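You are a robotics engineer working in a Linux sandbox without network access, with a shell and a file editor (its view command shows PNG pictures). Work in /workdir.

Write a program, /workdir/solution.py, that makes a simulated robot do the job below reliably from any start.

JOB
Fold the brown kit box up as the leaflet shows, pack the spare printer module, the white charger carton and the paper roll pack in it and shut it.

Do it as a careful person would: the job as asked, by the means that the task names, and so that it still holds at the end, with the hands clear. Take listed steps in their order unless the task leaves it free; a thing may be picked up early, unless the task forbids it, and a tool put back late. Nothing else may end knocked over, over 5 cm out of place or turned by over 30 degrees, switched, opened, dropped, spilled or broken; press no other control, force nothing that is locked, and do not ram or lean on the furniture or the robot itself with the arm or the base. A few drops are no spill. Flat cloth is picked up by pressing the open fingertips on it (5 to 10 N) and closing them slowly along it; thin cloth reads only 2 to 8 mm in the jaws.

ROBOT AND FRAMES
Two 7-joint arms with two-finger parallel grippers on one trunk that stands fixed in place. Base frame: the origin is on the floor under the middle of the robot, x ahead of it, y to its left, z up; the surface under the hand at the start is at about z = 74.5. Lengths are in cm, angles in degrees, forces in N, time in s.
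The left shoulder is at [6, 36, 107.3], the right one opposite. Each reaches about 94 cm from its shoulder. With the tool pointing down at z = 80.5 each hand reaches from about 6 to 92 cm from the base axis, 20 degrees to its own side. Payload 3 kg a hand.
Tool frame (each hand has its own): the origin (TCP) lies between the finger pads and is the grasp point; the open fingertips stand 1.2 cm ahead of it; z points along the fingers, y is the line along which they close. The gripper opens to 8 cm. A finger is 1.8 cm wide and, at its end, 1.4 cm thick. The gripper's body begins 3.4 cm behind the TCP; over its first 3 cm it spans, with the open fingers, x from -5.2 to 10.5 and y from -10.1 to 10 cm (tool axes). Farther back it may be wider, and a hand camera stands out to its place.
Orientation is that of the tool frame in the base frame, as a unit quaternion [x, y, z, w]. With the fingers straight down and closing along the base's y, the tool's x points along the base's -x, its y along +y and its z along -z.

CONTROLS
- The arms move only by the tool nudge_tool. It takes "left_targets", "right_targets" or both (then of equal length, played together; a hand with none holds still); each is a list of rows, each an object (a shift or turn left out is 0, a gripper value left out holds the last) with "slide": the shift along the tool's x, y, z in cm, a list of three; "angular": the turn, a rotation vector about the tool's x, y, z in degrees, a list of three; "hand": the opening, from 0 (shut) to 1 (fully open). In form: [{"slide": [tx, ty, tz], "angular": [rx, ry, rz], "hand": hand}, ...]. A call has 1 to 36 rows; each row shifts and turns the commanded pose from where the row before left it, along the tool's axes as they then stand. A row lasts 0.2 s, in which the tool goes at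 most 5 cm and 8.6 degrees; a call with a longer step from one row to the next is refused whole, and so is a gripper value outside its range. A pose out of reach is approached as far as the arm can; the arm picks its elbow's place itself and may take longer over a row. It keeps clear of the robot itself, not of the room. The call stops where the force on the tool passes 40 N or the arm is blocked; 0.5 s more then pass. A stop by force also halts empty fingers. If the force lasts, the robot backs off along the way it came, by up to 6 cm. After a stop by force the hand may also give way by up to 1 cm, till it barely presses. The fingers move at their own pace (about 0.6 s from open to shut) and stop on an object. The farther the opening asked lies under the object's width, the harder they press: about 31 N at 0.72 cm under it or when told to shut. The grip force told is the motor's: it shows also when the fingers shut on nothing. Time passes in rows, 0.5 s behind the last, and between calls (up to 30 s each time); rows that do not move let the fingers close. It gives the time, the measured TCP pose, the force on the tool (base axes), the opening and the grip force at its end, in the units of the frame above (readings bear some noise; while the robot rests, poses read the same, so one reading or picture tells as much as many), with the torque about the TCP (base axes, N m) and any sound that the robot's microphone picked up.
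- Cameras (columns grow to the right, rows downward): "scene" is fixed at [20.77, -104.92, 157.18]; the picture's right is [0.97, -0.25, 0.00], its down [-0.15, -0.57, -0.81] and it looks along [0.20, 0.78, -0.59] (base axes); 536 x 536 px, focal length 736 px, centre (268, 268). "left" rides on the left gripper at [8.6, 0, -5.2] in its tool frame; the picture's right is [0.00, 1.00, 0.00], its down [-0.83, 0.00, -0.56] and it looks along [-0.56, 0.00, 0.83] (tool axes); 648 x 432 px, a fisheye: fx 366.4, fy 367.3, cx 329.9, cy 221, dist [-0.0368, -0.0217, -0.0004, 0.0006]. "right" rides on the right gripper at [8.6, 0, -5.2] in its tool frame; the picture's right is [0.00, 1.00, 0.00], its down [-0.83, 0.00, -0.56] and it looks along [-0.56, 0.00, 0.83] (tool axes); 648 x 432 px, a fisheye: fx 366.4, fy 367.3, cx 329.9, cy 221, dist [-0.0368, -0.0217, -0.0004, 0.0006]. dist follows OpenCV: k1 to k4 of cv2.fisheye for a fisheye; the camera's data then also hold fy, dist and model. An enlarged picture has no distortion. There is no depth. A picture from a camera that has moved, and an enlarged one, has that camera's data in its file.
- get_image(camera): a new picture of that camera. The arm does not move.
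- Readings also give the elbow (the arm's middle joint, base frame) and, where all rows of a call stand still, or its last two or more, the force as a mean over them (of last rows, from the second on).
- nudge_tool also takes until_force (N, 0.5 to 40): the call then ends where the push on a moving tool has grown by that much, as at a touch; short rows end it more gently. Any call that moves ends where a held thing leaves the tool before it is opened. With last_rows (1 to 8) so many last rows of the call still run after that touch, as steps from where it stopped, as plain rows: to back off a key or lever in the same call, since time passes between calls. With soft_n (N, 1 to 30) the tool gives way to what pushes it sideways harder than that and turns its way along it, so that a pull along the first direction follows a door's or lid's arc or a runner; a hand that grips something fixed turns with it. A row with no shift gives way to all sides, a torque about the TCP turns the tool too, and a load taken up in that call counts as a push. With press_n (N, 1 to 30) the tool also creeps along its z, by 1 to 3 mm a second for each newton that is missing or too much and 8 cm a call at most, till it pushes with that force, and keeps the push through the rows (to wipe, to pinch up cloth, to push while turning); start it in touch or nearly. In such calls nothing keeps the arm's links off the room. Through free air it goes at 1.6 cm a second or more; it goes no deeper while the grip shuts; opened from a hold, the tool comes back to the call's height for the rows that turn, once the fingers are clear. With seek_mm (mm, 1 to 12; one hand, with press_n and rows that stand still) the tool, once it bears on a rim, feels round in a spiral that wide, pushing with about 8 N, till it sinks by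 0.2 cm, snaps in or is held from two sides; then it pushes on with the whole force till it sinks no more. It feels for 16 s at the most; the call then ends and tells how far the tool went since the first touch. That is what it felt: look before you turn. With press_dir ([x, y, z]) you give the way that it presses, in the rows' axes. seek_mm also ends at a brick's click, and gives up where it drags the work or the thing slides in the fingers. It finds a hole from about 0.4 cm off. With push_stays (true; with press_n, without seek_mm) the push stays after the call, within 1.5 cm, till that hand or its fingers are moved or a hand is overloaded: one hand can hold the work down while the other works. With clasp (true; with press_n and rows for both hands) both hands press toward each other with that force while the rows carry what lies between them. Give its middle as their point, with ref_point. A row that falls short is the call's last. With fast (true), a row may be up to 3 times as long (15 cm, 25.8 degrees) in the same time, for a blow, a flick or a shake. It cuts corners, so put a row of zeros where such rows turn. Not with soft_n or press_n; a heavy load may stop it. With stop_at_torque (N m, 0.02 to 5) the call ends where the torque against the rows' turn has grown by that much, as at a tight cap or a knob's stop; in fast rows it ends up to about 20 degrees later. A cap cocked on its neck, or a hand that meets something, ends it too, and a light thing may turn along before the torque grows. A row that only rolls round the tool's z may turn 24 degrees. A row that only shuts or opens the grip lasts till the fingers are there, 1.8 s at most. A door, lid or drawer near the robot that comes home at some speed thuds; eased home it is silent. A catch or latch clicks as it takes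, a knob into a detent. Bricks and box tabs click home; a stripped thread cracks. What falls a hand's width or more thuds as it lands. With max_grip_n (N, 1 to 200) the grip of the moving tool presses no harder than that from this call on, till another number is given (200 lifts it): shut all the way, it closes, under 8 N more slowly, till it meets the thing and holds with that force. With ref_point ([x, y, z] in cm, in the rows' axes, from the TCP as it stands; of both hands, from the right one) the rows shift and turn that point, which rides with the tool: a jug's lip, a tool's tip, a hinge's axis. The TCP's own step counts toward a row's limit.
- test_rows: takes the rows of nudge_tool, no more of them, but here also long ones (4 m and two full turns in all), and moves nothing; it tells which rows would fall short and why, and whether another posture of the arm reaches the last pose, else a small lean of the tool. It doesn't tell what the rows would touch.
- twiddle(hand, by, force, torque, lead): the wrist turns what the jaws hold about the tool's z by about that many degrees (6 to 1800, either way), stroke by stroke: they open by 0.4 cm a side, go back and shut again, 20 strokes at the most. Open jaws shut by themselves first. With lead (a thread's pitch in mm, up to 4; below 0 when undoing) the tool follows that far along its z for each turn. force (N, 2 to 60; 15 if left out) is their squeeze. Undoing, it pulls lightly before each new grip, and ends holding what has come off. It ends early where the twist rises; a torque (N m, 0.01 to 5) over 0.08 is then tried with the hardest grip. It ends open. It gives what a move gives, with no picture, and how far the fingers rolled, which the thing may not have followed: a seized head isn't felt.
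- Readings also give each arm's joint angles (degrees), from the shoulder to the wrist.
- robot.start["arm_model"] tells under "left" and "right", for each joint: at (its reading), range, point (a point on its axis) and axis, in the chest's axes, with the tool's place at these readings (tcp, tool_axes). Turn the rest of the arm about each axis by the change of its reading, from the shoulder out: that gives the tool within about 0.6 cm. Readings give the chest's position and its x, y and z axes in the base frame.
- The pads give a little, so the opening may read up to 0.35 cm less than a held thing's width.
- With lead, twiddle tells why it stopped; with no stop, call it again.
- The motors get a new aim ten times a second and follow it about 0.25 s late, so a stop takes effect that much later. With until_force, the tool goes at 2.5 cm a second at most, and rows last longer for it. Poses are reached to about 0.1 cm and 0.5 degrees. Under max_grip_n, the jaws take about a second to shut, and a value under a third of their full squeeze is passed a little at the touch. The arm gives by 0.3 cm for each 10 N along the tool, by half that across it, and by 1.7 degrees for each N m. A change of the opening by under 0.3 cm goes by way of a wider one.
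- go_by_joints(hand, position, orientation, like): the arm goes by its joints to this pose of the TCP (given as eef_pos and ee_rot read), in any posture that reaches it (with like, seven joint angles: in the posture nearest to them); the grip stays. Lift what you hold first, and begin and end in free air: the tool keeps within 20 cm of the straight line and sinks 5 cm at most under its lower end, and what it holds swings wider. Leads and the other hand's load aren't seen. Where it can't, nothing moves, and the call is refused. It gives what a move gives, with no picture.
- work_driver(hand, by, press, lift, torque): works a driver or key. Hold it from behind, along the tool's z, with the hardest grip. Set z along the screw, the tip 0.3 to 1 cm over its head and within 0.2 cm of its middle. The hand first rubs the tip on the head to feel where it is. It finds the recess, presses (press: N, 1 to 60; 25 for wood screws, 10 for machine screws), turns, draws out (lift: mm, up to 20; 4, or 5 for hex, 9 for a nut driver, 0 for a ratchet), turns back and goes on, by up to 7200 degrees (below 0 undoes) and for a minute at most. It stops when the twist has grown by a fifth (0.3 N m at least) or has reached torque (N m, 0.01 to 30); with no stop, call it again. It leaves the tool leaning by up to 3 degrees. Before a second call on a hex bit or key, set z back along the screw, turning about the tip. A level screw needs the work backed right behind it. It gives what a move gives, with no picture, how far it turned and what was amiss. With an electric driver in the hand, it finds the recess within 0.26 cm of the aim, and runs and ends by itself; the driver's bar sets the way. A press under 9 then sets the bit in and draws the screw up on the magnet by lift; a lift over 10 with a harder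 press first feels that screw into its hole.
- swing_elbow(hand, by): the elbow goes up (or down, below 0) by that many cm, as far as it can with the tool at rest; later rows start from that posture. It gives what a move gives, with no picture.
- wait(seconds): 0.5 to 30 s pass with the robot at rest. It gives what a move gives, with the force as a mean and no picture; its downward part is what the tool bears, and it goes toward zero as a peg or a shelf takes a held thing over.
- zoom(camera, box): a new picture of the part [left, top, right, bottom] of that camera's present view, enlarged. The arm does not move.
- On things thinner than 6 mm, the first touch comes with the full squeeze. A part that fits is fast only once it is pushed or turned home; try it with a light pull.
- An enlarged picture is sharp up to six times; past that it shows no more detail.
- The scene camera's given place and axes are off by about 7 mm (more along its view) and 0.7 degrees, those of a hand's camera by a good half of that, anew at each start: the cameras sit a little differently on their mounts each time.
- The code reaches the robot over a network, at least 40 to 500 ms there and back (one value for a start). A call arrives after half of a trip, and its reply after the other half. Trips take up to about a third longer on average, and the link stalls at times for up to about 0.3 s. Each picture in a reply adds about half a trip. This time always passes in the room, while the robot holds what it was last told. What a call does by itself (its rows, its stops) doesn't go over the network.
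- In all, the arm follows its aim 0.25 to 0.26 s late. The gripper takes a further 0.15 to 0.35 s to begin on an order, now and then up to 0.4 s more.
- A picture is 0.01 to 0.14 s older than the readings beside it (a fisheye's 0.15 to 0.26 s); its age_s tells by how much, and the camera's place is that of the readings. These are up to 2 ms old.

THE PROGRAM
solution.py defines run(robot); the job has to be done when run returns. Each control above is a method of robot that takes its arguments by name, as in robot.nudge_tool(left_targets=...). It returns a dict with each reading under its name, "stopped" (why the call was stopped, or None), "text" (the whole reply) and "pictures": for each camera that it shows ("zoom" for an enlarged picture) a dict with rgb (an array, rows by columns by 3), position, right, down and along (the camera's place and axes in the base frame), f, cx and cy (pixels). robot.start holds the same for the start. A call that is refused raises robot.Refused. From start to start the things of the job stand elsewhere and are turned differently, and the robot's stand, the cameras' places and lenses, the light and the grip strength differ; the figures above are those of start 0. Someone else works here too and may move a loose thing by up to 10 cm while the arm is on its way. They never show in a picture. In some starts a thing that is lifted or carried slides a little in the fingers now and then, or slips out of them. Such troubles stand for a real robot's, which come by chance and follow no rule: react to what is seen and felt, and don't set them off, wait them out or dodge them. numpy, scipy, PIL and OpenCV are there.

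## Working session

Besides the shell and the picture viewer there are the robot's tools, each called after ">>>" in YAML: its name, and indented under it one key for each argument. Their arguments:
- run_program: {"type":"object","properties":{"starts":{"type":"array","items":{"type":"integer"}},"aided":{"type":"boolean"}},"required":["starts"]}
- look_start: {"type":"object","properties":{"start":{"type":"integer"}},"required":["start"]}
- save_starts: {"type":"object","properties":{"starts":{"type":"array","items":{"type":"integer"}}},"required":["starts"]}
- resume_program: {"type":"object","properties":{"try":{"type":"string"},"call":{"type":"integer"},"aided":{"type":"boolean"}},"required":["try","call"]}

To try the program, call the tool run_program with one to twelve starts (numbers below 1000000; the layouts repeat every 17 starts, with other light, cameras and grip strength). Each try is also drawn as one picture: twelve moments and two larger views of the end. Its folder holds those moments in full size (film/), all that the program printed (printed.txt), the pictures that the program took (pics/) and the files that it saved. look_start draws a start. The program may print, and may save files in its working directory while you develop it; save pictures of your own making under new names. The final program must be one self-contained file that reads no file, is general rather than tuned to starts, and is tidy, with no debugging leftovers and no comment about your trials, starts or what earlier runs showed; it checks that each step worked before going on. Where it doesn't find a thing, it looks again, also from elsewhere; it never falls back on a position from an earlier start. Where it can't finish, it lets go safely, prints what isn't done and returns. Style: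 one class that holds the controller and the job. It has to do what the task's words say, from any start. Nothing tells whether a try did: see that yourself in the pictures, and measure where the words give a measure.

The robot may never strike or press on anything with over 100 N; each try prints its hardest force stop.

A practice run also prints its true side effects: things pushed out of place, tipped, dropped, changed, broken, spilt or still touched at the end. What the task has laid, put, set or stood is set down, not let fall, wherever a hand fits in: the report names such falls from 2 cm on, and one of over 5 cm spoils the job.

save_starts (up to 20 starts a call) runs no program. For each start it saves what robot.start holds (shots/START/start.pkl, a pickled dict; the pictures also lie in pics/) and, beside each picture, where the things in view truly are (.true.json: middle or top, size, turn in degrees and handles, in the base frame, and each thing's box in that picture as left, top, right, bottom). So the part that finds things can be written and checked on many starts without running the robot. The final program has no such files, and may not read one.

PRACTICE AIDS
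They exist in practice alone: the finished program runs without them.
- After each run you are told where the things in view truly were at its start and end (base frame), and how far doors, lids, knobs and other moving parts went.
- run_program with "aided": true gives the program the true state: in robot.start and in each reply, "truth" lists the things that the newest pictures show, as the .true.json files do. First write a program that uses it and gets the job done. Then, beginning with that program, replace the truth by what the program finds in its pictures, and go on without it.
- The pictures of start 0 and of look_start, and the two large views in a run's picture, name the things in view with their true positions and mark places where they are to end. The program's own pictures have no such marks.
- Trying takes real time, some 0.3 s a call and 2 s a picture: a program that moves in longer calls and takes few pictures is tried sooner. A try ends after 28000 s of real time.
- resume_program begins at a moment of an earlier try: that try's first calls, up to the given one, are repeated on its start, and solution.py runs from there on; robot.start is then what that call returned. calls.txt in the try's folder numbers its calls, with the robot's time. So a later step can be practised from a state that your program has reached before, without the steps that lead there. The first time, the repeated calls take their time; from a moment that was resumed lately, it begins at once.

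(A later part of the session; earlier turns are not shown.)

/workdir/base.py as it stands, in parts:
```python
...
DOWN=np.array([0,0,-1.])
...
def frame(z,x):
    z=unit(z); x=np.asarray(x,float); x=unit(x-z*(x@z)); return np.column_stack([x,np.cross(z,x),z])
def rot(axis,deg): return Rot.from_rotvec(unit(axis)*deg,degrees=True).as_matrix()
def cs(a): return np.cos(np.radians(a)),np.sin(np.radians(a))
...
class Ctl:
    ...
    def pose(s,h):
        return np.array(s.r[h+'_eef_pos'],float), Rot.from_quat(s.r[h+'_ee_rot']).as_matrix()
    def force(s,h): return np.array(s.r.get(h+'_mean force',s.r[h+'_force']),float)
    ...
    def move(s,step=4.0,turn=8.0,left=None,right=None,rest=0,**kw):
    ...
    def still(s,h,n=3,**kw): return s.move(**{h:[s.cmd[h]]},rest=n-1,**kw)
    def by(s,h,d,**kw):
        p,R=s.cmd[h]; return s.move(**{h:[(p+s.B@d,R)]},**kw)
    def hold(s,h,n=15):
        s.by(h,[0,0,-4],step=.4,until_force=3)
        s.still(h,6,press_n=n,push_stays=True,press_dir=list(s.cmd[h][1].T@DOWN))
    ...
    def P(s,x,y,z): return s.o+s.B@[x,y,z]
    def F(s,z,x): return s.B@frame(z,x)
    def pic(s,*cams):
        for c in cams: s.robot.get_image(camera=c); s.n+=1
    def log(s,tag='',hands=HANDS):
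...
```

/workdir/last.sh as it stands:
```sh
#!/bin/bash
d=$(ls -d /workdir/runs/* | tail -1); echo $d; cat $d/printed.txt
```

>>> run_program:
  starts: [0]
  aided: true

```text
start 0: the program ran to its end; ended at 34 s after 20 calls; force stops 2, the hardest at 40 N; side effects: kit box is still touched; picture: runs/007_start0/film.png
truly, at the start (base frame, cm): brown kit box middle [42.0, -9.6, 74.6], turned 175.0 degrees; spare printer module middle [67.0, 12.7, 76.1], turned 109.0 degrees; brown kit box inside top [42.0, -9.8, 74.8], turned 175.0 degrees; white charger carton middle [32.3, 21.2, 75.9], turned -143.0 degrees; paper roll pack middle [46.4, 25.8, 76.0], turned 125.0 degrees; leaflet middle [75.0, -16.0, 87.8], turned -83.0 degrees; brown kit box left back ear middle [53.3, -21.1, 74.6], turned to 0.0 degrees (shut 90.0, open 0.0); brown kit box left side middle [54.2, -10.7, 74.6], turned to 0.0 degrees (shut 90.0, open 0.0); brown kit box left lid wing middle [51.4, -31.3, 74.6], turned to 0.0 degrees (shut 90.0, open 0.0); brown kit box back wall middle [41.1, -20.1, 74.6], turned to -0.0 degrees (shut 90.0, open 0.0); brown kit box left front ear middle [55.1, -0.2, 74.6], turned to -0.0 degrees (shut 90.0, open 0.0); marker pen middle [81.8, 22.0, 75.4], turned 160.0 degrees; brown kit box lid middle [40.3, -30.0, 74.6], turned to 0.0 degrees (shut 90.0, open 0.0); brown kit box front wall middle [43.0, 0.8, 74.6], turned to -0.0 degrees (shut 90.0, open 0.0); brown kit box lid flap middle [39.4, -39.4, 74.6], turned to 0.0 degrees (shut 90.0, open 0.0); brown kit box wall top middle [43.2, 3.7, 74.6], turned to -0.0 degrees (shut 90.0, open 0.0)
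truly, at the end (base frame, cm): brown kit box middle [42.1, -9.6, 74.6], turned 175.0 degrees; spare printer module middle [67.0, 12.7, 76.1], turned 109.0 degrees; brown kit box inside top [42.0, -9.8, 74.8], turned 175.0 degrees; white charger carton middle [32.3, 21.2, 75.9], turned -143.0 degrees; paper roll pack middle [46.4, 25.8, 76.0], turned 125.0 degrees; brown kit box right side middle [29.9, -8.6, 74.6], turned to -0.0 degrees (shut 90.0, open 0.0); brown kit box front wall middle [43.0, 0.8, 74.7], turned to 0.0 degrees (shut 90.0, open 0.0); brown kit box left side middle [54.2, -10.7, 74.7], turned to 0.0 degrees (shut 90.0, open 0.0); brown kit box right back ear middle [29.0, -19.0, 74.6], turned to 0.0 degrees (shut 90.0, open 0.0); brown kit box left front ear middle [55.1, -0.3, 74.7], turned to 0.0 degrees (shut 90.0, open 0.0); brown kit box wall top middle [43.2, 3.7, 74.7], turned to -0.0 degrees (shut 90.0, open 0.0); brown kit box inner wall middle [43.5, 6.5, 74.7], turned to -0.0 degrees (shut 90.0, open 0.0); brown kit box right front ear middle [30.8, 1.9, 74.6], turned to 0.0 degrees (shut 90.0, open 0.0); brown kit box back wall middle [41.1, -20.1, 74.6], turned to 0.0 degrees (shut 90.0, open 0.0); brown kit box left back ear middle [53.3, -21.1, 74.7], turned to 0.0 degrees (shut 90.0, open 0.0); brown kit box right lid wing middle [29.1, -29.3, 74.7], turned to -0.0 degrees (shut 90.0, open 0.0)
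truly, parts that move: brown kit box left back ear turns from 90 (shut) to 0 (open) degrees: 0 at the start, 0 to 0 on the way, 0 at the end; brown kit box left side turns from 90 (shut) to 0 (open) degrees: 0 at the start, 0 to 0 on the way, 0 at the end; brown kit box left lid wing turns from 90 (shut) to 0 (open) degrees: 0 at the start, 0 to 0 on the way, 0 at the end; brown kit box back wall turns from 90 (shut) to 0 (open) degrees: -0 at the start, -0 to -0 on the way, 0 at the end; brown kit box left front ear turns from 90 (shut) to 0 (open) degrees: -0 at the start, -0 to -0 on the way, 0 at the end; brown kit box lid turns from 90 (shut) to 0 (open) degrees: 0 at the start, 0 to 0 on the way, 0 at the end; brown kit box front wall turns from 90 (shut) to 0 (open) degrees: -0 at the start, -0 to -0 on the way, 0 at the end; brown kit box lid flap turns from 90 (shut) to 0 (open) degrees: 0 at the start, 0 to 0 on the way, 0 at the end
1] 175 t0 
#3 10 touch l[4.88 4.07 3.87] F[ 0.8  0.6 -0.1] r[-16.2   -2.91   1.24] F[ 0.6 -0.2  1.3] box[0.  0.  0.1] 175 t0 stop
#4 12  l[4.88 4.06 3.87] F[-0.2  0.4 -0.1] r[-16.21  -2.89   1.22] F[0.1 0.1 0.1] box[0.  0.  0.1] 175 t0 
#6 15 hold l[4.84 4.06 1.74] F[-4.8  3.3 12.8] r[-16.23  -2.9    1.23] F[ 0.  -0.1  0.1] box[0.  0.  0.1] 175 t0 
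    left_eef_pos: [47.18, -5.98, 76.24] | left_force: [-5.5, 3.9, 13.9] | left_mean force: [-4.46, 3.66, 12.76] | left_still pressing with: 15 | left_moment: [0.12, -0.06, 0.07] | right_eef_pos: [25.58, -11.07, 75.73] | right_force: [-0.6, 0.7, 0.1] | right_mean force: [0.02, -0.09, 0.1] | right_moment: [0.03, -0.03, 0.0] | stops so far: 1, the hardest at 40 N
#7 17 edge l[4.84 4.06 1.74] F[-5.   2.9 14.4] r[-16.1   -2.92   1.25] F[ 0.3 -0.1  0.1] box[0.  0.  0.1] 175 t0 
    left_eef_pos: [47.18, -5.98, 76.24] | left_force: [-4.9, 3.6, 14.4] | left_mean force: [-4.76, 3.37, 14.42] | left_still pressing with: 15 | left_moment: [0.13, -0.05, 0.04] | right_eef_pos: [25.71, -11.11, 75.75] | right_force: [0.6, 1.0, -0.7] | right_mean force: [0.32, -0.17, 0.05] | right_moment: [0.05, 0.01, -0.01] | stops so far: 1, the hardest at 40 N
#8 18 edge l[4.86 4.05 1.74] F[-4.7  2.5 14.6] r[-16.01  -2.84   1.27] F[-0.  -0.4  0.1] box[0.  0.  0.1] 175 t0 
#9 20 edge l[4.87 4.05 1.74] F[-4.8  2.7 14.1] r[-15.95  -2.86   1.22] F[-1.3 -0.1  2. ] box[0.1 0.  0.1] 175 t0 
#10 21 edge l[4.87 4.05 1.74] F[-4.6  2.7 14.1] r[-15.86  -2.85   1.23] F[-1.1 -0.2  2.7] box[0.1 0.  0.1] 175 t0 
STOP stopped in row 2 (right hand): the force on the tool passed its limit at 40 N (the readings are from after the stop); the commanded pose is now the measured one
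#11 22 edge l[4.86 4.02 1.94] F[-1.6  1.8  5.1] r[-15.77  -2.85   1.25] F[-0.4 -0.4  0.5] box[0.1 0.  0.1] 175 t0 stop
#13 24 a3 l[4.86 4.02 1.94] F[-1.6  0.8  5.2] r[-15.81  -2.8    1.52] F[-0.1 -0.4  0. ] box[0.1 0.  0.1] 175 t0 
#14 26 a6 l[4.86 4.02 1.94] F[-1.6  0.9  4.9] r[-15.75  -2.96   1.79] F[-0.  -0.   0.3] box[0.1 0.  0.1] 175 t0 
#15 28 a10 l[4.86 4.01 1.94] F[-1.5  0.6  4.9] r[-15.75  -2.95   2.18] F[0.2 0.1 0.2] box[0.1 0.  0.1] 175 t0 
#16 29 a15 l[4.87 4.01 1.93] F[-1.8  0.8  5.5] r[-15.63  -2.92   2.59] F[-0.1  0.4 -0.1] box[0.1 0.  0.1] 175 t0 
#17 31 a20 l[4.87 4.01 1.93] F[-1.9  1.   5.1] r[-15.56  -3.03   2.96] F[ 0.1 -0.   0.1] box[0.1 0.  0.1] 175 t0 
#18 34 a30 l[4.87 4.01 1.93] F[-1.5  1.2  5.3] r[-15.28  -2.86   3.73] F[ 0.1 -0.  -0.3] box[0.1 0.  0.1] 175 t0
```

```bash
cd /workdir; ./last.sh | head -9
```

```text
/workdir/runs/007_start0
#2 8  l[4.88 3.98 3.88] F[ 0.9 -0.   0.6] r[-16.11  -2.92   3.07] F[-0.3  0.4  0.1] box[0.  0.  0.1] 175 t0 
#3 10 touch l[4.88 4.07 3.87] F[ 0.8  0.6 -0.1] r[-16.2   -2.91   1.24] F[ 0.6 -0.2  1.3] box[0.  0.  0.1] 175 t0 stop
#4 12  l[4.88 4.06 3.87] F[-0.2  0.4 -0.1] r[-16.21  -2.89   1.22] F[0.1 0.1 0.1] box[0.  0.  0.1] 175 t0 
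#6 15 hold l[4.84 4.06 1.74] F[-4.8  3.3 12.8] r[-16.23  -2.9    1.23] F[ 0.  -0.1  0.1] box[0.  0.  0.1] 175 t0 
    left_eef_pos: [47.18, -5.98, 76.24] | left_force: [-5.5, 3.9, 13.9] | left_mean force: [-4.46, 3.66, 12.76] | left_still pressing with: 15 | left_moment: [0.12, -0.06, 0.07] | right_eef_pos: [25.58, -11.07, 75.73] | right_force: [-0.6, 0.7, 0.1] | right_mean force: [0.02, -0.09, 0.1] | right_moment: [0.03, -0.03, 0.0] | stops so far: 1, the hardest at 40 N
#7 17 edge l[4.84 4.06 1.74] F[-5.   2.9 14.4] r[-16.1   -2.92   1.25] F[ 0.3 -0.1  0.1] box[0.  0.  0.1] 175 t0 
    left_eef_pos: [47.18, -5.98, 76.24] | left_force: [-4.9, 3.6, 14.4] | left_mean force: [-4.76, 3.37, 14.42] | left_still pressing with: 15 | left_moment: [0.13, -0.05, 0.04] | right_eef_pos: [25.71, -11.11, 75.75] | right_force: [0.6, 1.0, -0.7] | right_mean force: [0.32, -0.17, 0.05] | right_moment: [0.05, 0.01, -0.01] | stops so far: 1, the hardest at 40 N
#8 18 edge l[4.86 4.05 1.74] F[-4.7  2.5 14.6] r[-16.01  -2.84   1.27] F[-0.  -0.4  0.1] box[0.  0.  0.1] 175 t0 
```

```bash
cd /workdir; cat > main.py <<'EOF'
def run(robot):
    c=Ctl(robot)
    R=c.F(DOWN,[-1,0,0]); L=c.F([-.3,-.3,-1],[0,1.0,0])
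    c.move(right=[(c.P(-17,-10,20),R,0)])
    c.move(left=[(c.P(5,12,20),L,0),(c.P(5,4,4),L)],right=[(c.P(-16.2,-3,3),R)]); c.log()
    c.hold('left'); c.log('hold')
    c.move(right=[(c.P(-16.0,-3,1.6),R)],step=.5,rest=2); c.log()
    c.by('right',[0,0,74.5+1.33-c.pose('right')[0][2]],step=.1,rest=2); c.log()
    for i in range(9):
        c.by('right',[.1,0,0],rest=3); c.log('edge')
        if c.force('right')[0]<-5 or c.r['stopped']: break
    c.pic('right')
    p0=c.B.T@(c.cmd['right'][0]-c.o); r=5.05
    def at(a,r=r): 
        co,si=cs(a); return (c.P(p0[0]+5.05-r*co,p0[1],p0[2]+r*si),R)
    for a in (3,6,10,15,20,30):
        c.move(right=[at(a)],step=.2,rest=3); c.log(f'a{a}')
    c.pic('right','left')
EOF
cat base.py main.py > solution.py
```

```text
(no output)
```

>>> run_program:
  starts: [0]
  aided: true

```text
start 0: the program ran to its end; ended at 34 s after 20 calls; force stops 0; side effects: kit box is still touched; picture: runs/008_start0/film.png
truly, at the start (base frame, cm): brown kit box middle [42.0, -9.6, 74.6], turned 175.0 degrees; spare printer module middle [67.0, 12.7, 76.1], turned 109.0 degrees; brown kit box inside top [42.0, -9.8, 74.8], turned 175.0 degrees; white charger carton middle [32.3, 21.2, 75.9], turned -143.0 degrees; paper roll pack middle [46.4, 25.8, 76.0], turned 125.0 degrees; leaflet middle [75.0, -16.0, 87.8], turned -83.0 degrees; brown kit box left back ear middle [53.3, -21.1, 74.6], turned to 0.0 degrees (shut 90.0, open 0.0); brown kit box left side middle [54.2, -10.7, 74.6], turned to 0.0 degrees (shut 90.0, open 0.0); brown kit box left lid wing middle [51.4, -31.3, 74.6], turned to 0.0 degrees (shut 90.0, open 0.0); brown kit box back wall middle [41.1, -20.1, 74.6], turned to -0.0 degrees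 (shut 90.0, open 0.0); brown kit box left front ear middle [55.1, -0.2, 74.6], turned to -0.0 degrees (shut 90.0, open 0.0); marker pen middle [81.8, 22.0, 75.4], turned 160.0 degrees; brown kit box lid middle [40.3, -30.0, 74.6], turned to 0.0 degrees (shut 90.0, open 0.0); brown kit box front wall middle [43.0, 0.8, 74.6], turned to -0.0 degrees (shut 90.0, open 0.0); brown kit box lid flap middle [39.4, -39.4, 74.6], turned to 0.0 degrees (shut 90.0, open 0.0); brown kit box wall top middle [43.2, 3.7, 74.6], turned to -0.0 degrees (shut 90.0, open 0.0)
truly, at the end (base frame, cm): brown kit box middle [42.1, -9.7, 74.6], turned 175.0 degrees; spare printer module middle [67.0, 12.7, 76.1], turned 109.0 degrees; brown kit box inside top [42.1, -9.9, 74.8], turned 175.0 degrees; white charger carton middle [32.3, 21.2, 75.9], turned -143.0 degrees; paper roll pack middle [46.4, 25.8, 76.0], turned 125.0 degrees; brown kit box right side middle [30.0, -8.7, 74.7], turned to 0.8 degrees (shut 90.0, open 0.0); brown kit box front wall middle [43.0, 0.7, 74.7], turned to 0.0 degrees (shut 90.0, open 0.0); brown kit box left side middle [54.3, -10.7, 74.6], turned to 0.0 degrees (shut 90.0, open 0.0); brown kit box right back ear middle [29.2, -19.1, 74.7], turned to 0.0 degrees (shut 90.0, open 0.0); brown kit box left front ear middle [55.1, -0.2, 74.7], turned to 0.0 degrees (shut 90.0, open 0.0); brown kit box wall top middle [43.2, 3.6, 74.7], turned to -0.0 degrees (shut 90.0, open 0.0); brown kit box inner wall middle [43.4, 6.4, 74.7], turned to -0.0 degrees (shut 90.0, open 0.0); brown kit box right front ear middle [30.8, 1.7, 74.7], turned to 0.0 degrees (shut 90.0, open 0.0); brown kit box back wall middle [41.3, -20.2, 74.6], turned to 0.0 degrees (shut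 90.0, open 0.0); brown kit box left back ear middle [53.5, -21.1, 74.7], turned to 0.0 degrees (shut 90.0, open 0.0); brown kit box right lid wing middle [29.4, -29.5, 74.7], turned to -0.0 degrees (shut 90.0, open 0.0)
truly, parts that move: brown kit box left back ear turns from 90 (shut) to 0 (open) degrees: 0 at the start, 0 to 0 on the way, 0 at the end; brown kit box left side turns from 90 (shut) to 0 (open) degrees: 0 at the start, 0 to 0 on the way, 0 at the end; brown kit box left lid wing turns from 90 (shut) to 0 (open) degrees: 0 at the start, 0 to 0 on the way, 0 at the end; brown kit box back wall turns from 90 (shut) to 0 (open) degrees: -0 at the start, -0 to -0 on the way, 0 at the end; brown kit box left front ear turns from 90 (shut) to 0 (open) degrees: -0 at the start, -0 to -0 on the way, 0 at the end; brown kit box lid turns from 90 (shut) to 0 (open) degrees: 0 at the start, 0 to 0 on the way, 0 at the end; brown kit box front wall turns from 90 (shut) to 0 (open) degrees: -0 at the start, -0 to -0 on the way, 0 at the end; brown kit box lid flap turns from 90 (shut) to 0 (open) degrees: 0 at the start, 0 to 0 on the way, 0 at the end
#2 8  l[4.88 3.98 3.88] F[ 0.9 -0.   0.6] r[-16.11  -2.92   3.07] F[-0.3  0.4  0.1] box[0.  0.  0.1] 175 t0 
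#4 11 hold l[5.01 4.05 1.73] F[-4.9  2.9 13. ] r[-16.12  -2.93   3.08] F[-0.1  0.1 -0.1] box[0.  0.  0.1] 175 t0 
#5 13  l[5.01 4.05 1.73] F[-5.3  3.  14.5] r[-15.87  -2.97   1.63] F[-0.2 -0.   0.2] box[0.  0.  0.1] 175 t0 
#6 15  l[5.02 4.04 1.73] F[-4.6  3.1 14.2] r[-15.95  -2.94   1.35] F[-0.1  0.1  0.3] box[0.1 0.  0.1] 175 t0 
#7 16 edge l[5.03 4.04 1.73] F[-5.   2.8 14.1] r[-15.75  -2.98   1.39] F[ 0.1 -0.1  0. ] box[0.1 0.  0.1] 175 t0 
#8 18 edge l[5.04 4.03 1.73] F[-5.1  2.7 13.8] r[-15.71  -2.89   1.29] F[ 0.   0.  -0.2] box[0.1 0.  0.1] 175 t0 
#9 19 edge l[5.04 4.03 1.73] F[-4.5  2.8 13.6] r[-15.63  -2.87   1.28] F[-0.2  0.1  0.1] box[0.1 0.  0.1] 175 t0 
#10 21 edge l[5.05 4.03 1.73] F[-4.2  1.9 13.6] r[-15.57  -2.9    1.3 ] F[-0.9  0.1  0. ] box[0.1 0.  0.1] 175 t0 
#11 22 edge l[5.08 4.03 1.76] F[-3.6  3.1 15.5] r[-15.53  -2.93   1.3 ] F[-5.2 -0.3  0.4] box[ 0.1 -0.1  0.1] 175 t0 
#13 24 a3 l[5.09 4.02 1.76] F[-3.4  2.4 15.5] r[-15.49  -2.88   1.57] F[-2.6 -0.4 -0.5] box[ 0.1 -0.1  0.1] 175 t0 rs=2 
#14 26 a6 l[5.11 4.   1.76] F[-3.2  2.2 15.1] r[-15.42  -3.03   1.94] F[-0.2  0.2  0.2] box[ 0.1 -0.1  0.1] 175 t0 rs=1 
#15 27 a10 l[5.12 4.   1.76] F[-2.9  2.  15.5] r[-15.34  -2.92   2.24] F[ 0.3 -0.1  0. ] box[ 0.1 -0.1  0.1] 175 t0 rs=1 
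#16 29 a15 l[5.12 4.   1.76] F[-2.9  2.2 15.1] r[-15.25  -3.02   2.68] F[-0.2  0.  -0.2] box[ 0.1 -0.1  0.1] 175 t0 rs=1 
#17 31 a20 l[5.12 4.   1.76] F[-2.6  1.8 15.3] r[-15.17  -3.09   3.09] F[0.2 0.2 0.1] box[ 0.1 -0.1  0.1] 175 t0 rs=1 
#18 33 a30 l[5.13 4.   1.76] F[-2.6  1.7 14.9] r[-14.85  -2.96   3.88] F[-0.2 -0.1 -0. ] box[ 0.1 -0.1  0.1] 175 t0 rs=1
```

```bash
cd /workdir; cat > main.py <<'EOF'
def run(robot):
    c=Ctl(robot)
    R=c.cmd['right'][1]
    kw=dict(press_n=6,press_dir=[-1,0,0])
    c.still('right',5,**kw); c.log('press')
    for i in range(4):
        c.by('right',[0,0,.25],step=.05,rest=2,**kw); c.log('up')
    for i in range(4):
        c.by('right',[0.1,0,.4],step=.1,rest=2,**kw); c.log('up')
    c.pic('right','left')
EOF
cat base.py main.py > solution.py
```

```text
(no output)
```

>>> resume_program:
  try: "008_start0"
  call: 11
  aided: true

```text
start 0: the program ran to its end; ended at 41 s after 11 calls; force stops 0; side effects: kit box is still touched; picture: runs/009_start0/film.png
truly, at the start (base frame, cm): brown kit box middle [42.0, -9.6, 74.6], turned 175.0 degrees; spare printer module middle [67.0, 12.7, 76.1], turned 109.0 degrees; brown kit box inside top [42.0, -9.8, 74.8], turned 175.0 degrees; white charger carton middle [32.3, 21.2, 75.9], turned -143.0 degrees; paper roll pack middle [46.4, 25.8, 76.0], turned 125.0 degrees; leaflet middle [75.0, -16.0, 87.8], turned -83.0 degrees; brown kit box left back ear middle [53.3, -21.1, 74.6], turned to 0.0 degrees (shut 90.0, open 0.0); brown kit box left side middle [54.2, -10.7, 74.6], turned to 0.0 degrees (shut 90.0, open 0.0); brown kit box left lid wing middle [51.4, -31.3, 74.6], turned to 0.0 degrees (shut 90.0, open 0.0); brown kit box back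 wall middle [41.1, -20.1, 74.6], turned to -0.0 degrees (shut 90.0, open 0.0); brown kit box left front ear middle [55.1, -0.2, 74.6], turned to -0.0 degrees (shut 90.0, open 0.0); marker pen middle [81.8, 22.0, 75.4], turned 160.0 degrees; brown kit box lid middle [40.3, -30.0, 74.6], turned to 0.0 degrees (shut 90.0, open 0.0); brown kit box front wall middle [43.0, 0.8, 74.6], turned to -0.0 degrees (shut 90.0, open 0.0); brown kit box lid flap middle [39.4, -39.4, 74.6], turned to 0.0 degrees (shut 90.0, open 0.0); brown kit box wall top middle [43.2, 3.7, 74.6], turned to -0.0 degrees (shut 90.0, open 0.0)
truly, at the end (base frame, cm): brown kit box middle [42.2, -9.7, 74.6], turned 176.0 degrees; spare printer module middle [67.0, 12.7, 76.1], turned 109.0 degrees; brown kit box inside top [42.2, -9.9, 74.8], turned 176.0 degrees; paper roll pack middle [46.4, 25.8, 76.0], turned 125.0 degrees; brown kit box right side middle [30.0, -8.8, 74.7], turned to 0.0 degrees (shut 90.0, open 0.0); brown kit box front wall middle [43.0, 0.7, 74.7], turned to 0.0 degrees (shut 90.0, open 0.0); brown kit box left side middle [54.4, -10.7, 74.7], turned to 0.0 degrees (shut 90.0, open 0.0); brown kit box right back ear middle [29.2, -19.2, 74.7], turned to 0.0 degrees (shut 90.0, open 0.0); brown kit box left front ear middle [55.2, -0.2, 74.7], turned to 0.0 degrees (shut 90.0, open 0.0); brown kit box wall top middle [43.2, 3.6, 74.7], turned to -0.0 degrees (shut 90.0, open 0.0); brown kit box inner wall middle [43.5, 6.4, 74.7], turned to -0.0 degrees (shut 90.0, open 0.0); brown kit box back wall middle [41.4, -20.2, 74.6], turned to 0.0 degrees (shut 90.0, open 0.0); brown kit box right front ear middle [30.9, 1.7, 74.7], turned to 0.0 degrees (shut 90.0, open 0.0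); brown kit box left back ear middle [53.5, -21.1, 74.7], turned to 0.0 degrees (shut 90.0, open 0.0); brown kit box right lid wing middle [29.4, -29.6, 74.7], turned to -0.0 degrees (shut 90.0, open 0.0); brown kit box lid middle [40.6, -30.1, 74.7], turned to -0.0 degrees (shut 90.0, open 0.0)
truly, parts that move: brown kit box left back ear turns from 90 (shut) to 0 (open) degrees: 0 at the start, 0 to 0 on the way, 0 at the end; brown kit box left side turns from 90 (shut) to 0 (open) degrees: 0 at the start, 0 to 0 on the way, 0 at the end; brown kit box left lid wing turns from 90 (shut) to 0 (open) degrees: 0 at the start, 0 to 0 on the way, 0 at the end; brown kit box back wall turns from 90 (shut) to 0 (open) degrees: -0 at the start, -0 to -0 on the way, 0 at the end; brown kit box left front ear turns from 90 (shut) to 0 (open) degrees: -0 at the start, -0 to -0 on the way, 0 at the end; brown kit box lid turns from 90 (shut) to 0 (open) degrees: 0 at the start, 0 to 0 on the way, -0 at the end; brown kit box front wall turns from 90 (shut) to 0 (open) degrees: -0 at the start, -0 to -0 on the way, 0 at the end; brown kit box lid flap turns from 90 (shut) to 0 (open) degrees: 0 at the start, 0 to 0 on the way, 0 at the end
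#1 24 press l[4.97 4.13 1.73] F[-3.6  2.8 15.5] r[-15.63  -2.83   1.31] F[-5.5  0.1  0.8] box[0.  0.  0.1] 175 t0 
#2 26 up l[4.99 4.12 1.73] F[-3.3  2.5 15.1] r[-15.59  -2.9    1.5 ] F[-4.5 -0.7 -0.7] box[0.  0.  0.1] 175 t0 rs=2 
#3 28 up l[5.   4.11 1.73] F[-2.8  2.  15. ] r[-15.55  -2.86   1.72] F[-5.7 -1.4 -0.7] box[0.  0.  0.1] 175 t0 rs=4 
#4 30 up l[5.03 4.09 1.75] F[-2.3  1.6 15.3] r[-15.47  -2.89   1.97] F[-5.8 -1.2 -0.8] box[0.1 0.  0.1] 175 t0 rs=6 
#5 32 up l[5.04 4.09 1.75] F[-1.9  1.5 14.8] r[-15.25  -2.89   2.3 ] F[-2.5 -0.3 -0. ] box[0.1 0.  0.1] 176 t0 
#6 34 up l[5.04 4.09 1.75] F[-1.7  1.2 14.8] r[-14.08  -2.86   2.7 ] F[ 0.1 -0.2  0. ] box[0.1 0.  0.1] 176 t0 
#7 36 up l[5.04 4.09 1.75] F[-1.5  1.  14.8] r[-12.83  -2.9    3.07] F[0.1 0.1 0. ] box[0.1 0.  0.1] 176 t0 
#8 38 up l[5.05 4.09 1.75] F[-2.1  1.  14.8] r[-11.65  -2.86   3.48] F[-0.1  0.1 -0.1] box[0.1 0.  0.1] 176 t0 
#9 40 up l[5.05 4.08 1.75] F[-1.5  1.6 14.9] r[-10.47  -2.86   3.91] F[ 0.3 -0.1  0.6] box[0.1 0.  0.1] 176 t0
```

```bash
cd /workdir; cat > main.py <<'EOF'
def run(robot):
    c=Ctl(robot)
    R=c.cmd['right'][1]
    kw=dict(press_n=7,press_dir=[-1,0,0])
    c.still('right',3,**kw); c.log('press')
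    p0=c.B.T@(c.pose('right')[0]-c.o); r=5.05
    pc=c.B.T@(c.cmd['right'][0]-c.o)
    def at(a,r=r,p0=pc): 
        co,si=cs(a); return (c.P(p0[0]+5.05-r*co,p0[1],p0[2]+r*si),R)
    c.move(right=[at(a) for a in (2,5,9,13,18,23,28,33)],**kw); c.log('arc')
    c.pic('right')
    for a in (45,60,75,90,105,120,135):
        c.move(right=[at(b,4.2,p0) for b in (a-10,a-5,a)],step=.5,rest=3); c.log(f'a{a}',['right'])
        if a>=60:
            c.move(right=[at(b,4.2,p0) for b in np.arange(a,max(25,a-70),-8)],step=1,rest=3); c.log(f'   back',['right'])
            c.move(right=[at(b,4.2,p0) for b in np.arange(max(25,a-70),a,8)],step=1)
    c.pic('right','left')
EOF
cat base.py main.py > solution.py
```

```text
(no output)
```

>>> resume_program:
  try: "008_start0"
  call: 11
  aided: true

```text
start 0: the program ran to its end; ended at 71 s after 24 calls; force stops 0; side effects: kit box is still touched; picture: runs/010_start0/film.png
truly, at the start (base frame, cm): brown kit box middle [42.0, -9.6, 74.6], turned 175.0 degrees; spare printer module middle [67.0, 12.7, 76.1], turned 109.0 degrees; brown kit box inside top [42.0, -9.8, 74.8], turned 175.0 degrees; white charger carton middle [32.3, 21.2, 75.9], turned -143.0 degrees; paper roll pack middle [46.4, 25.8, 76.0], turned 125.0 degrees; leaflet middle [75.0, -16.0, 87.8], turned -83.0 degrees; brown kit box left back ear middle [53.3, -21.1, 74.6], turned to 0.0 degrees (shut 90.0, open 0.0); brown kit box left side middle [54.2, -10.7, 74.6], turned to 0.0 degrees (shut 90.0, open 0.0); brown kit box left lid wing middle [51.4, -31.3, 74.6], turned to 0.0 degrees (shut 90.0, open 0.0); brown kit box back wall middle [41.1, -20.1, 74.6], turned to -0.0 degrees (shut 90.0, open 0.0); brown kit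 box left front ear middle [55.1, -0.2, 74.6], turned to -0.0 degrees (shut 90.0, open 0.0); marker pen middle [81.8, 22.0, 75.4], turned 160.0 degrees; brown kit box lid middle [40.3, -30.0, 74.6], turned to 0.0 degrees (shut 90.0, open 0.0); brown kit box front wall middle [43.0, 0.8, 74.6], turned to -0.0 degrees (shut 90.0, open 0.0); brown kit box lid flap middle [39.4, -39.4, 74.6], turned to 0.0 degrees (shut 90.0, open 0.0); brown kit box wall top middle [43.2, 3.7, 74.6], turned to -0.0 degrees (shut 90.0, open 0.0)
truly, at the end (base frame, cm): brown kit box middle [42.2, -9.7, 74.6], turned 175.0 degrees; spare printer module middle [67.0, 12.7, 76.1], turned 109.0 degrees; brown kit box inside top [42.2, -9.9, 74.8], turned 175.0 degrees; paper roll pack middle [46.4, 25.8, 76.0], turned 125.0 degrees; brown kit box right side middle [30.0, -8.8, 74.6], turned to -0.0 degrees (shut 90.0, open 0.0); brown kit box front wall middle [43.0, 0.7, 74.7], turned to 0.0 degrees (shut 90.0, open 0.0); brown kit box left side middle [54.4, -10.7, 74.7], turned to 0.1 degrees (shut 90.0, open 0.0); brown kit box right back ear middle [29.2, -19.1, 74.7], turned to 0.0 degrees (shut 90.0, open 0.0); brown kit box left front ear middle [55.2, -0.2, 74.7], turned to 0.0 degrees (shut 90.0, open 0.0); brown kit box wall top middle [43.3, 3.6, 74.7], turned to -0.0 degrees (shut 90.0, open 0.0); brown kit box back wall middle [41.4, -20.2, 74.6], turned to 0.0 degrees (shut 90.0, open 0.0); brown kit box inner wall middle [43.5, 6.4, 74.7], turned to -0.0 degrees (shut 90.0, open 0.0); brown kit box right front ear middle [30.9, 1.7, 74.7], turned to 0.0 degrees (shut 90.0, open 0.0); brown kit box left back ear middle [53.5, -21.1, 74.7], turned to 0.0 degrees (shut 90.0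, open 0.0); brown kit box right lid wing middle [29.4, -29.5, 74.7], turned to -0.0 degrees (shut 90.0, open 0.0); brown kit box lid middle [40.6, -30.1, 74.7], turned to -0.0 degrees (shut 90.0, open 0.0)
truly, parts that move: brown kit box left back ear turns from 90 (shut) to 0 (open) degrees: 0 at the start, 0 to 0 on the way, 0 at the end; brown kit box left side turns from 90 (shut) to 0 (open) degrees: 0 at the start, 0 to 0.1 on the way, 0.1 at the end; brown kit box left lid wing turns from 90 (shut) to 0 (open) degrees: 0 at the start, 0 to 0 on the way, 0 at the end; brown kit box back wall turns from 90 (shut) to 0 (open) degrees: -0 at the start, -0 to -0 on the way, 0 at the end; brown kit box left front ear turns from 90 (shut) to 0 (open) degrees: -0 at the start, -0 to -0 on the way, 0 at the end; brown kit box lid turns from 90 (shut) to 0 (open) degrees: 0 at the start, 0 to 0 on the way, -0 at the end; brown kit box front wall turns from 90 (shut) to 0 (open) degrees: -0 at the start, -0 to -0 on the way, 0 at the end; brown kit box lid flap turns from 90 (shut) to 0 (open) degrees: 0 at the start, 0 to 0 on the way, 0 at the end
#1 23 press l[4.98 4.13 1.73] F[-3.3  2.7 15.3] r[-15.6   -2.86   1.31] F[-6.9 -0.4  0.7] box[0.  0.  0.1] 175 t0 
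#2 26 arc l[5.02 4.1  1.73] F[-0.8  2.2 14.8] r[-14.38  -2.87   4.03] F[ 1.2 -0.3 -0.4] box[0.1 0.  0.1] 175 t0 
#4 28 a45 r[-13.61  -2.88   4.24] F[-0.2  0.  -0.1] box[0.1 0.  0.1] 175 t0 
#5 30 a60 r[-12.83  -2.95   4.94] F[ 0.1  0.  -0.1] box[0.1 0.  0.1] 175 t0 
#6 32    back r[-14.4   -2.85   3.27] F[-0.   0.5 -0. ] box[0.1 0.  0.1] 175 t0 
#8 36 a75 r[-11.84  -3.     5.32] F[-0.2  0.3  0.1] box[0.1 0.  0.1] 175 t0 
#9 38    back r[-14.51  -2.96   3.13] F[-0.1  0.  -0. ] box[0.1 0.  0.1] 175 t0 
#11 42 a90 r[-10.68  -2.94   5.5 ] F[ 0.  -0.1  0.1] box[0.1 0.  0.1] 175 t0 
#12 46    back r[-14.37  -3.01   3.16] F[ 0.1  0.1 -0.2] box[0.1 0.  0.1] 175 t0 
#14 50 a105 r[-9.61 -2.85  5.4 ] F[0.1 0.1 0. ] box[0.1 0.  0.1] 175 t0 
#15 53    back r[-13.84  -2.82   4.05] F[-0.2 -0.1 -0.1] box[0.1 0.  0.1] 175 t0 
#17 58 a120 r[-8.61 -2.86  4.9 ] F[-0.   0.1 -0.2] box[0.1 0.  0.1] 175 t0 
#18 61    back r[-12.91  -2.98   4.79] F[ 0.2  0.2 -0.1] box[0.1 0.  0.1] 175 t0 
#20 65 a135 r[-7.86 -2.88  4.17] F[0.1 0.  0.3] box[0.1 0.  0.1] 175 t0 
#21 68    back r[-12.09  -2.94   5.2 ] F[-0.1  0.1 -0.1] box[0.1 0.  0.1] 175 t0
```

```bash
cd /workdir; cat > main.py <<'EOF'
def run(robot):
    c=Ctl(robot)
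    R0=frame(DOWN,[-1,0,0]); A=np.array([-.9,1.4,1.2]); B=np.array([-.9,-1.4,1.2])
    def put(R,pt,w): return (c.P(*(np.array(w)-R@pt)),c.B@R)
    c.move(right=[put(rot([0,0,1],-6)@R0,A,[-15.1,-1.6,.3])],step=.5,rest=2); c.log()
    c.by('right',[0,0,74.5+1.31-c.pose('right')[0][2]],step=.1,rest=2); c.log()
    for i in range(9):
        c.by('right',[.1,0,0],rest=2); c.log('edge')
        if c.force('right')[0]<-4 or c.r['stopped']: break
    p,R=c.cmd['right']; a0=c.B.T@(p+R@A-c.o)
    way=[]
    for roll,yaw in ((3.5,-6),(7,-6),(10.5,-6),(12,0),(12,6)):
        R=rot([0,0,1],yaw)@rot([1,0,0],roll)@R0
        lead=max((R@A)[0],(R@B)[0])
        way.append(put(R,B,[a0[0]+.02*roll/10-lead+(R@B)[0],a0[1]-2.8,a0[2]]))
    c.move(right=way[:3],rest=1); c.log('roll')
    c.move(right=way[3:],rest=1); c.log('yaw')
    b0=c.B.T@(way[-1][0]+way[-1][1]@B-c.o)
    def at(a,r=5.05,tilt=0):
        co,si=cs(a); return put(rot([0,1,0],-tilt)@R,B,[b0[0]+5.05-r*co,b0[1],b0[2]+r*si-.45])
    for a in (10,15,20,30):
        c.move(right=[at(a-2.5),at(a)],rest=2); c.log(f'a{a}')
    c.pic('right')
EOF
cat base.py main.py > solution.py
```

```text
(no output)
```

>>> resume_program:
  try: "008_start0"
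  call: 5
  aided: true

```text
start 0: the program ran to its end; ended at 32 s after 15 calls; force stops 0; side effects: kit box is still touched; picture: runs/011_start0/film.png
truly, at the start (base frame, cm): brown kit box middle [42.0, -9.6, 74.6], turned 175.0 degrees; spare printer module middle [67.0, 12.7, 76.1], turned 109.0 degrees; brown kit box inside top [42.0, -9.8, 74.8], turned 175.0 degrees; white charger carton middle [32.3, 21.2, 75.9], turned -143.0 degrees; paper roll pack middle [46.4, 25.8, 76.0], turned 125.0 degrees; leaflet middle [75.0, -16.0, 87.8], turned -83.0 degrees; brown kit box left back ear middle [53.3, -21.1, 74.6], turned to 0.0 degrees (shut 90.0, open 0.0); brown kit box left side middle [54.2, -10.7, 74.6], turned to 0.0 degrees (shut 90.0, open 0.0); brown kit box left lid wing middle [51.4, -31.3, 74.6], turned to 0.0 degrees (shut 90.0, open 0.0); brown kit box back wall middle [41.1, -20.1, 74.6], turned to -0.0 degrees (shut 90.0, open 0.0); brown kit box left front ear middle [55.1, -0.2, 74.6], turned to -0.0 degrees (shut 90.0, open 0.0); marker pen middle [81.8, 22.0, 75.4], turned 160.0 degrees; brown kit box lid middle [40.3, -30.0, 74.6], turned to 0.0 degrees (shut 90.0, open 0.0); brown kit box front wall middle [43.0, 0.8, 74.6], turned to -0.0 degrees (shut 90.0, open 0.0); brown kit box lid flap middle [39.4, -39.4, 74.6], turned to 0.0 degrees (shut 90.0, open 0.0); brown kit box wall top middle [43.2, 3.7, 74.6], turned to -0.0 degrees (shut 90.0, open 0.0)
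truly, at the end (base frame, cm): brown kit box middle [42.2, -9.7, 74.6], turned 175.0 degrees; spare printer module middle [67.0, 12.7, 76.1], turned 109.0 degrees; brown kit box inside top [42.1, -9.9, 74.8], turned 175.0 degrees; white charger carton middle [32.3, 21.2, 75.9], turned -143.0 degrees; paper roll pack middle [46.4, 25.8, 76.0], turned 125.0 degrees; brown kit box right side middle [30.0, -8.8, 74.6], turned to -0.0 degrees (shut 90.0, open 0.0); brown kit box front wall middle [43.0, 0.7, 74.7], turned to 0.0 degrees (shut 90.0, open 0.0); brown kit box left side middle [54.3, -10.7, 74.7], turned to 0.1 degrees (shut 90.0, open 0.0); brown kit box right back ear middle [29.2, -19.2, 74.6], turned to 0.0 degrees (shut 90.0, open 0.0); brown kit box left front ear middle [55.1, -0.2, 74.7], turned to 0.0 degrees (shut 90.0, open 0.0); brown kit box wall top middle [43.2, 3.6, 74.7], turned to -0.0 degrees (shut 90.0, open 0.0); brown kit box inner wall middle [43.4, 6.4, 74.7], turned to -0.0 degrees (shut 90.0, open 0.0); brown kit box right front ear middle [30.8, 1.7, 74.6], turned to 0.0 degrees (shut 90.0, open 0.0); brown kit box back wall middle [41.3, -20.2, 74.6], turned to 0.0 degrees (shut 90.0, open 0.0); brown kit box left back ear middle [53.5, -21.1, 74.7], turned to 0.0 degrees (shut 90.0, open 0.0); brown kit box right lid wing middle [29.4, -29.5, 74.7], turned to -0.0 degrees (shut 90.0, open 0.0)
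truly, parts that move: brown kit box left back ear turns from 90 (shut) to 0 (open) degrees: 0 at the start, 0 to 0 on the way, 0 at the end; brown kit box left side turns from 90 (shut) to 0 (open) degrees: 0 at the start, 0 to 0.1 on the way, 0.1 at the end; brown kit box left lid wing turns from 90 (shut) to 0 (open) degrees: 0 at the start, 0 to 0 on the way, 0 at the end; brown kit box back wall turns from 90 (shut) to 0 (open) degrees: -0 at the start, -0 to -0 on the way, 0 at the end; brown kit box left front ear turns from 90 (shut) to 0 (open) degrees: -0 at the start, -0 to -0 on the way, 0 at the end; brown kit box lid turns from 90 (shut) to 0 (open) degrees: 0 at the start, 0 to 0 on the way, 0 at the end; brown kit box front wall turns from 90 (shut) to 0 (open) degrees: -0 at the start, -0 to -0 on the way, 0 at the end; brown kit box lid flap turns from 90 (shut) to 0 (open) degrees: 0 at the start, 0 to 0 on the way, 0 at the end
#1 14  l[5.02 4.06 1.73] F[-5.   3.  14.4] r[-16.24  -2.9    1.45] F[-0.1  0.  -0.3] box[0.1 0.  0.1] 175 t0 
#2 16  l[5.02 4.06 1.73] F[-4.6  3.1 14.3] r[-16.18  -2.9    1.36] F[ 0.5 -0.1 -0.2] box[0.1 0.  0.1] 175 t0 
#3 17 edge l[5.03 4.05 1.73] F[-5.   2.7 14. ] r[-16.09  -2.81   1.36] F[0.2 0.2 0.1] box[0.1 0.  0.1] 175 t0 
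#4 18 edge l[5.04 4.05 1.73] F[-4.6  2.6 14.3] r[-15.98  -2.81   1.33] F[ 0.1 -0.2 -0.1] box[0.1 0.  0.1] 175 t0 
#5 20 edge l[5.04 4.05 1.73] F[-4.1  2.5 14. ] r[-15.88  -2.86   1.34] F[0.  0.2 0.4] box[0.1 0.  0.1] 175 t0 
#6 21 edge l[5.05 4.05 1.73] F[-4.3  2.4 14. ] r[-15.73  -2.88   1.34] F[-0.2 -0.1 -0.4] box[0.1 0.  0.1] 175 t0 
#7 22 edge l[5.06 4.05 1.73] F[-4.   2.2 13.6] r[-15.68  -2.9    1.34] F[-1.4  0.3 -0. ] box[0.1 0.  0.1] 175 t0 
#8 23 edge l[5.06 4.04 1.73] F[-4.1  2.6 15.3] r[-15.63  -2.89   1.35] F[-4.6 -0.1  0.4] box[ 0.1 -0.1  0.1] 175 t0 
#9 25 roll l[5.1  4.03 1.74] F[-3.3  3.4 16.2] r[-15.58  -3.12   1.63] F[-1.5 -0.2  0.2] box[ 0.1 -0.1  0.1] 175 t0 rs=5 
#10 26 yaw l[5.11 4.01 1.74] F[-3.6  1.9 15.1] r[-15.53  -3.43   1.68] F[-2.8  0.1 -0.6] box[ 0.1 -0.1  0.1] 175 t0 rs=2 
#11 28 a10 l[5.12 4.01 1.74] F[-2.7  2.2 15.3] r[-15.48  -3.46   2.07] F[-2.5 -0.7 -1.4] box[ 0.1 -0.1  0.1] 175 t0 rs=6 
#12 29 a15 l[5.13 4.   1.74] F[-2.6  1.7 15. ] r[-15.34  -3.35   2.6 ] F[-1.8 -0.4 -1.4] box[ 0.2 -0.1  0.1] 175 t0 
#13 31 a20 l[5.13 4.   1.74] F[-2.7  1.4 15.5] r[-15.25  -3.38   3.02] F[0.  0.3 0.1] box[ 0.2 -0.1  0.1] 175 t0 
#14 32 a30 l[5.13 4.   1.74] F[-2.6  1.9 14.9] r[-14.82  -3.37   3.8 ] F[0.  0.  0.1] box[ 0.2 -0.1  0.1] 175 t0
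```

```bash
cd /workdir; cat > main.py <<'EOF'
def run(robot):
    c=Ctl(robot)
    R0=frame(DOWN,[-1,0,0]); A=np.array([-.9,3.4,1.2]); B=np.array([-.9,-3.4,1.2])
    def put(R,pt,w): return (c.P(*(np.array(w)-R@pt)),c.B@R)
    c.move(right=[(*put(rot([0,0,1],-3)@R0,A,[-15.1,1,.4]),.5)],step=.5,rest=4); c.log()
    p,R=c.pose('right'); low=min((p+R@A)[2],(p+R@B)[2])
    c.by('right',[0,0,74.5+.1-low],step=.1,rest=2); c.log()
    c.by('right',[1.5,0,0],step=.15,until_force=2.5); c.log('edge')
    kw=lambda:dict(press_n=5,press_dir=list(c.cmd['right'][1].T@c.B@[1,0,0]))
    c.still('right',3,**kw()); c.log('press')
    p,R=c.cmd['right']; a0=c.B.T@(p+R@A-c.o)
    way=[]
    for roll,yaw in ((2,-3),(4,-3),(6,-3),(7,-1),(7.5,1),(7.5,3)):
        R=rot([0,0,1],yaw)@rot([1,0,0],roll)@R0
        lead=max((R@A)[0],(R@B)[0])
        way.append(put(R,B,[a0[0]+.08*(roll/7.5)**2-lead+(R@B)[0],a0[1]-6.8,a0[2]]))
    c.move(right=way,**kw()); c.log('walk')
    p,_=c.cmd['right']; b0=c.B.T@(p+c.B@R@B-c.o)
    def at(a,tilt=0):
        co,si=cs(a); return put(rot([0,1,0],-tilt)@R,B+[0,0,-.6],[b0[0]+5.05*(.985-co),b0[1],b0[2]+5.05*(si-.14)+.6])
    c.move(right=[at(a,t) for a,t in ((11,4),(14,9),(17,14),(20,19),(24,24),(28,28))],**kw()); c.log('ramp')
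    c.pic('right','scene')
    Rt=rot([0,1,0],-28)@R0; E=np.array([-.9,0,1.2])
    def at(a,r=4.0):
        co,si=cs(a); return put(Rt,E,[-9.56-r*co-.15*si,-2.4,.14+r*si-.15*co])
    for a in (45,60,75,90,105,120,135):
        c.move(right=[at(b) for b in (a-10,a-5,a)],step=.5,rest=3); c.log(f'a{a}',['right'])
        if a>=60:
            c.move(right=[at(b) for b in np.arange(a,max(25,a-70),-8)],step=1,rest=3); c.log(f'   back',['right'])
            c.move(right=[at(b) for b in np.arange(max(25,a-70),a,8)],step=1)
    c.pic('right','left')
EOF
cat base.py main.py > solution.py
```

```text
(no output)
```

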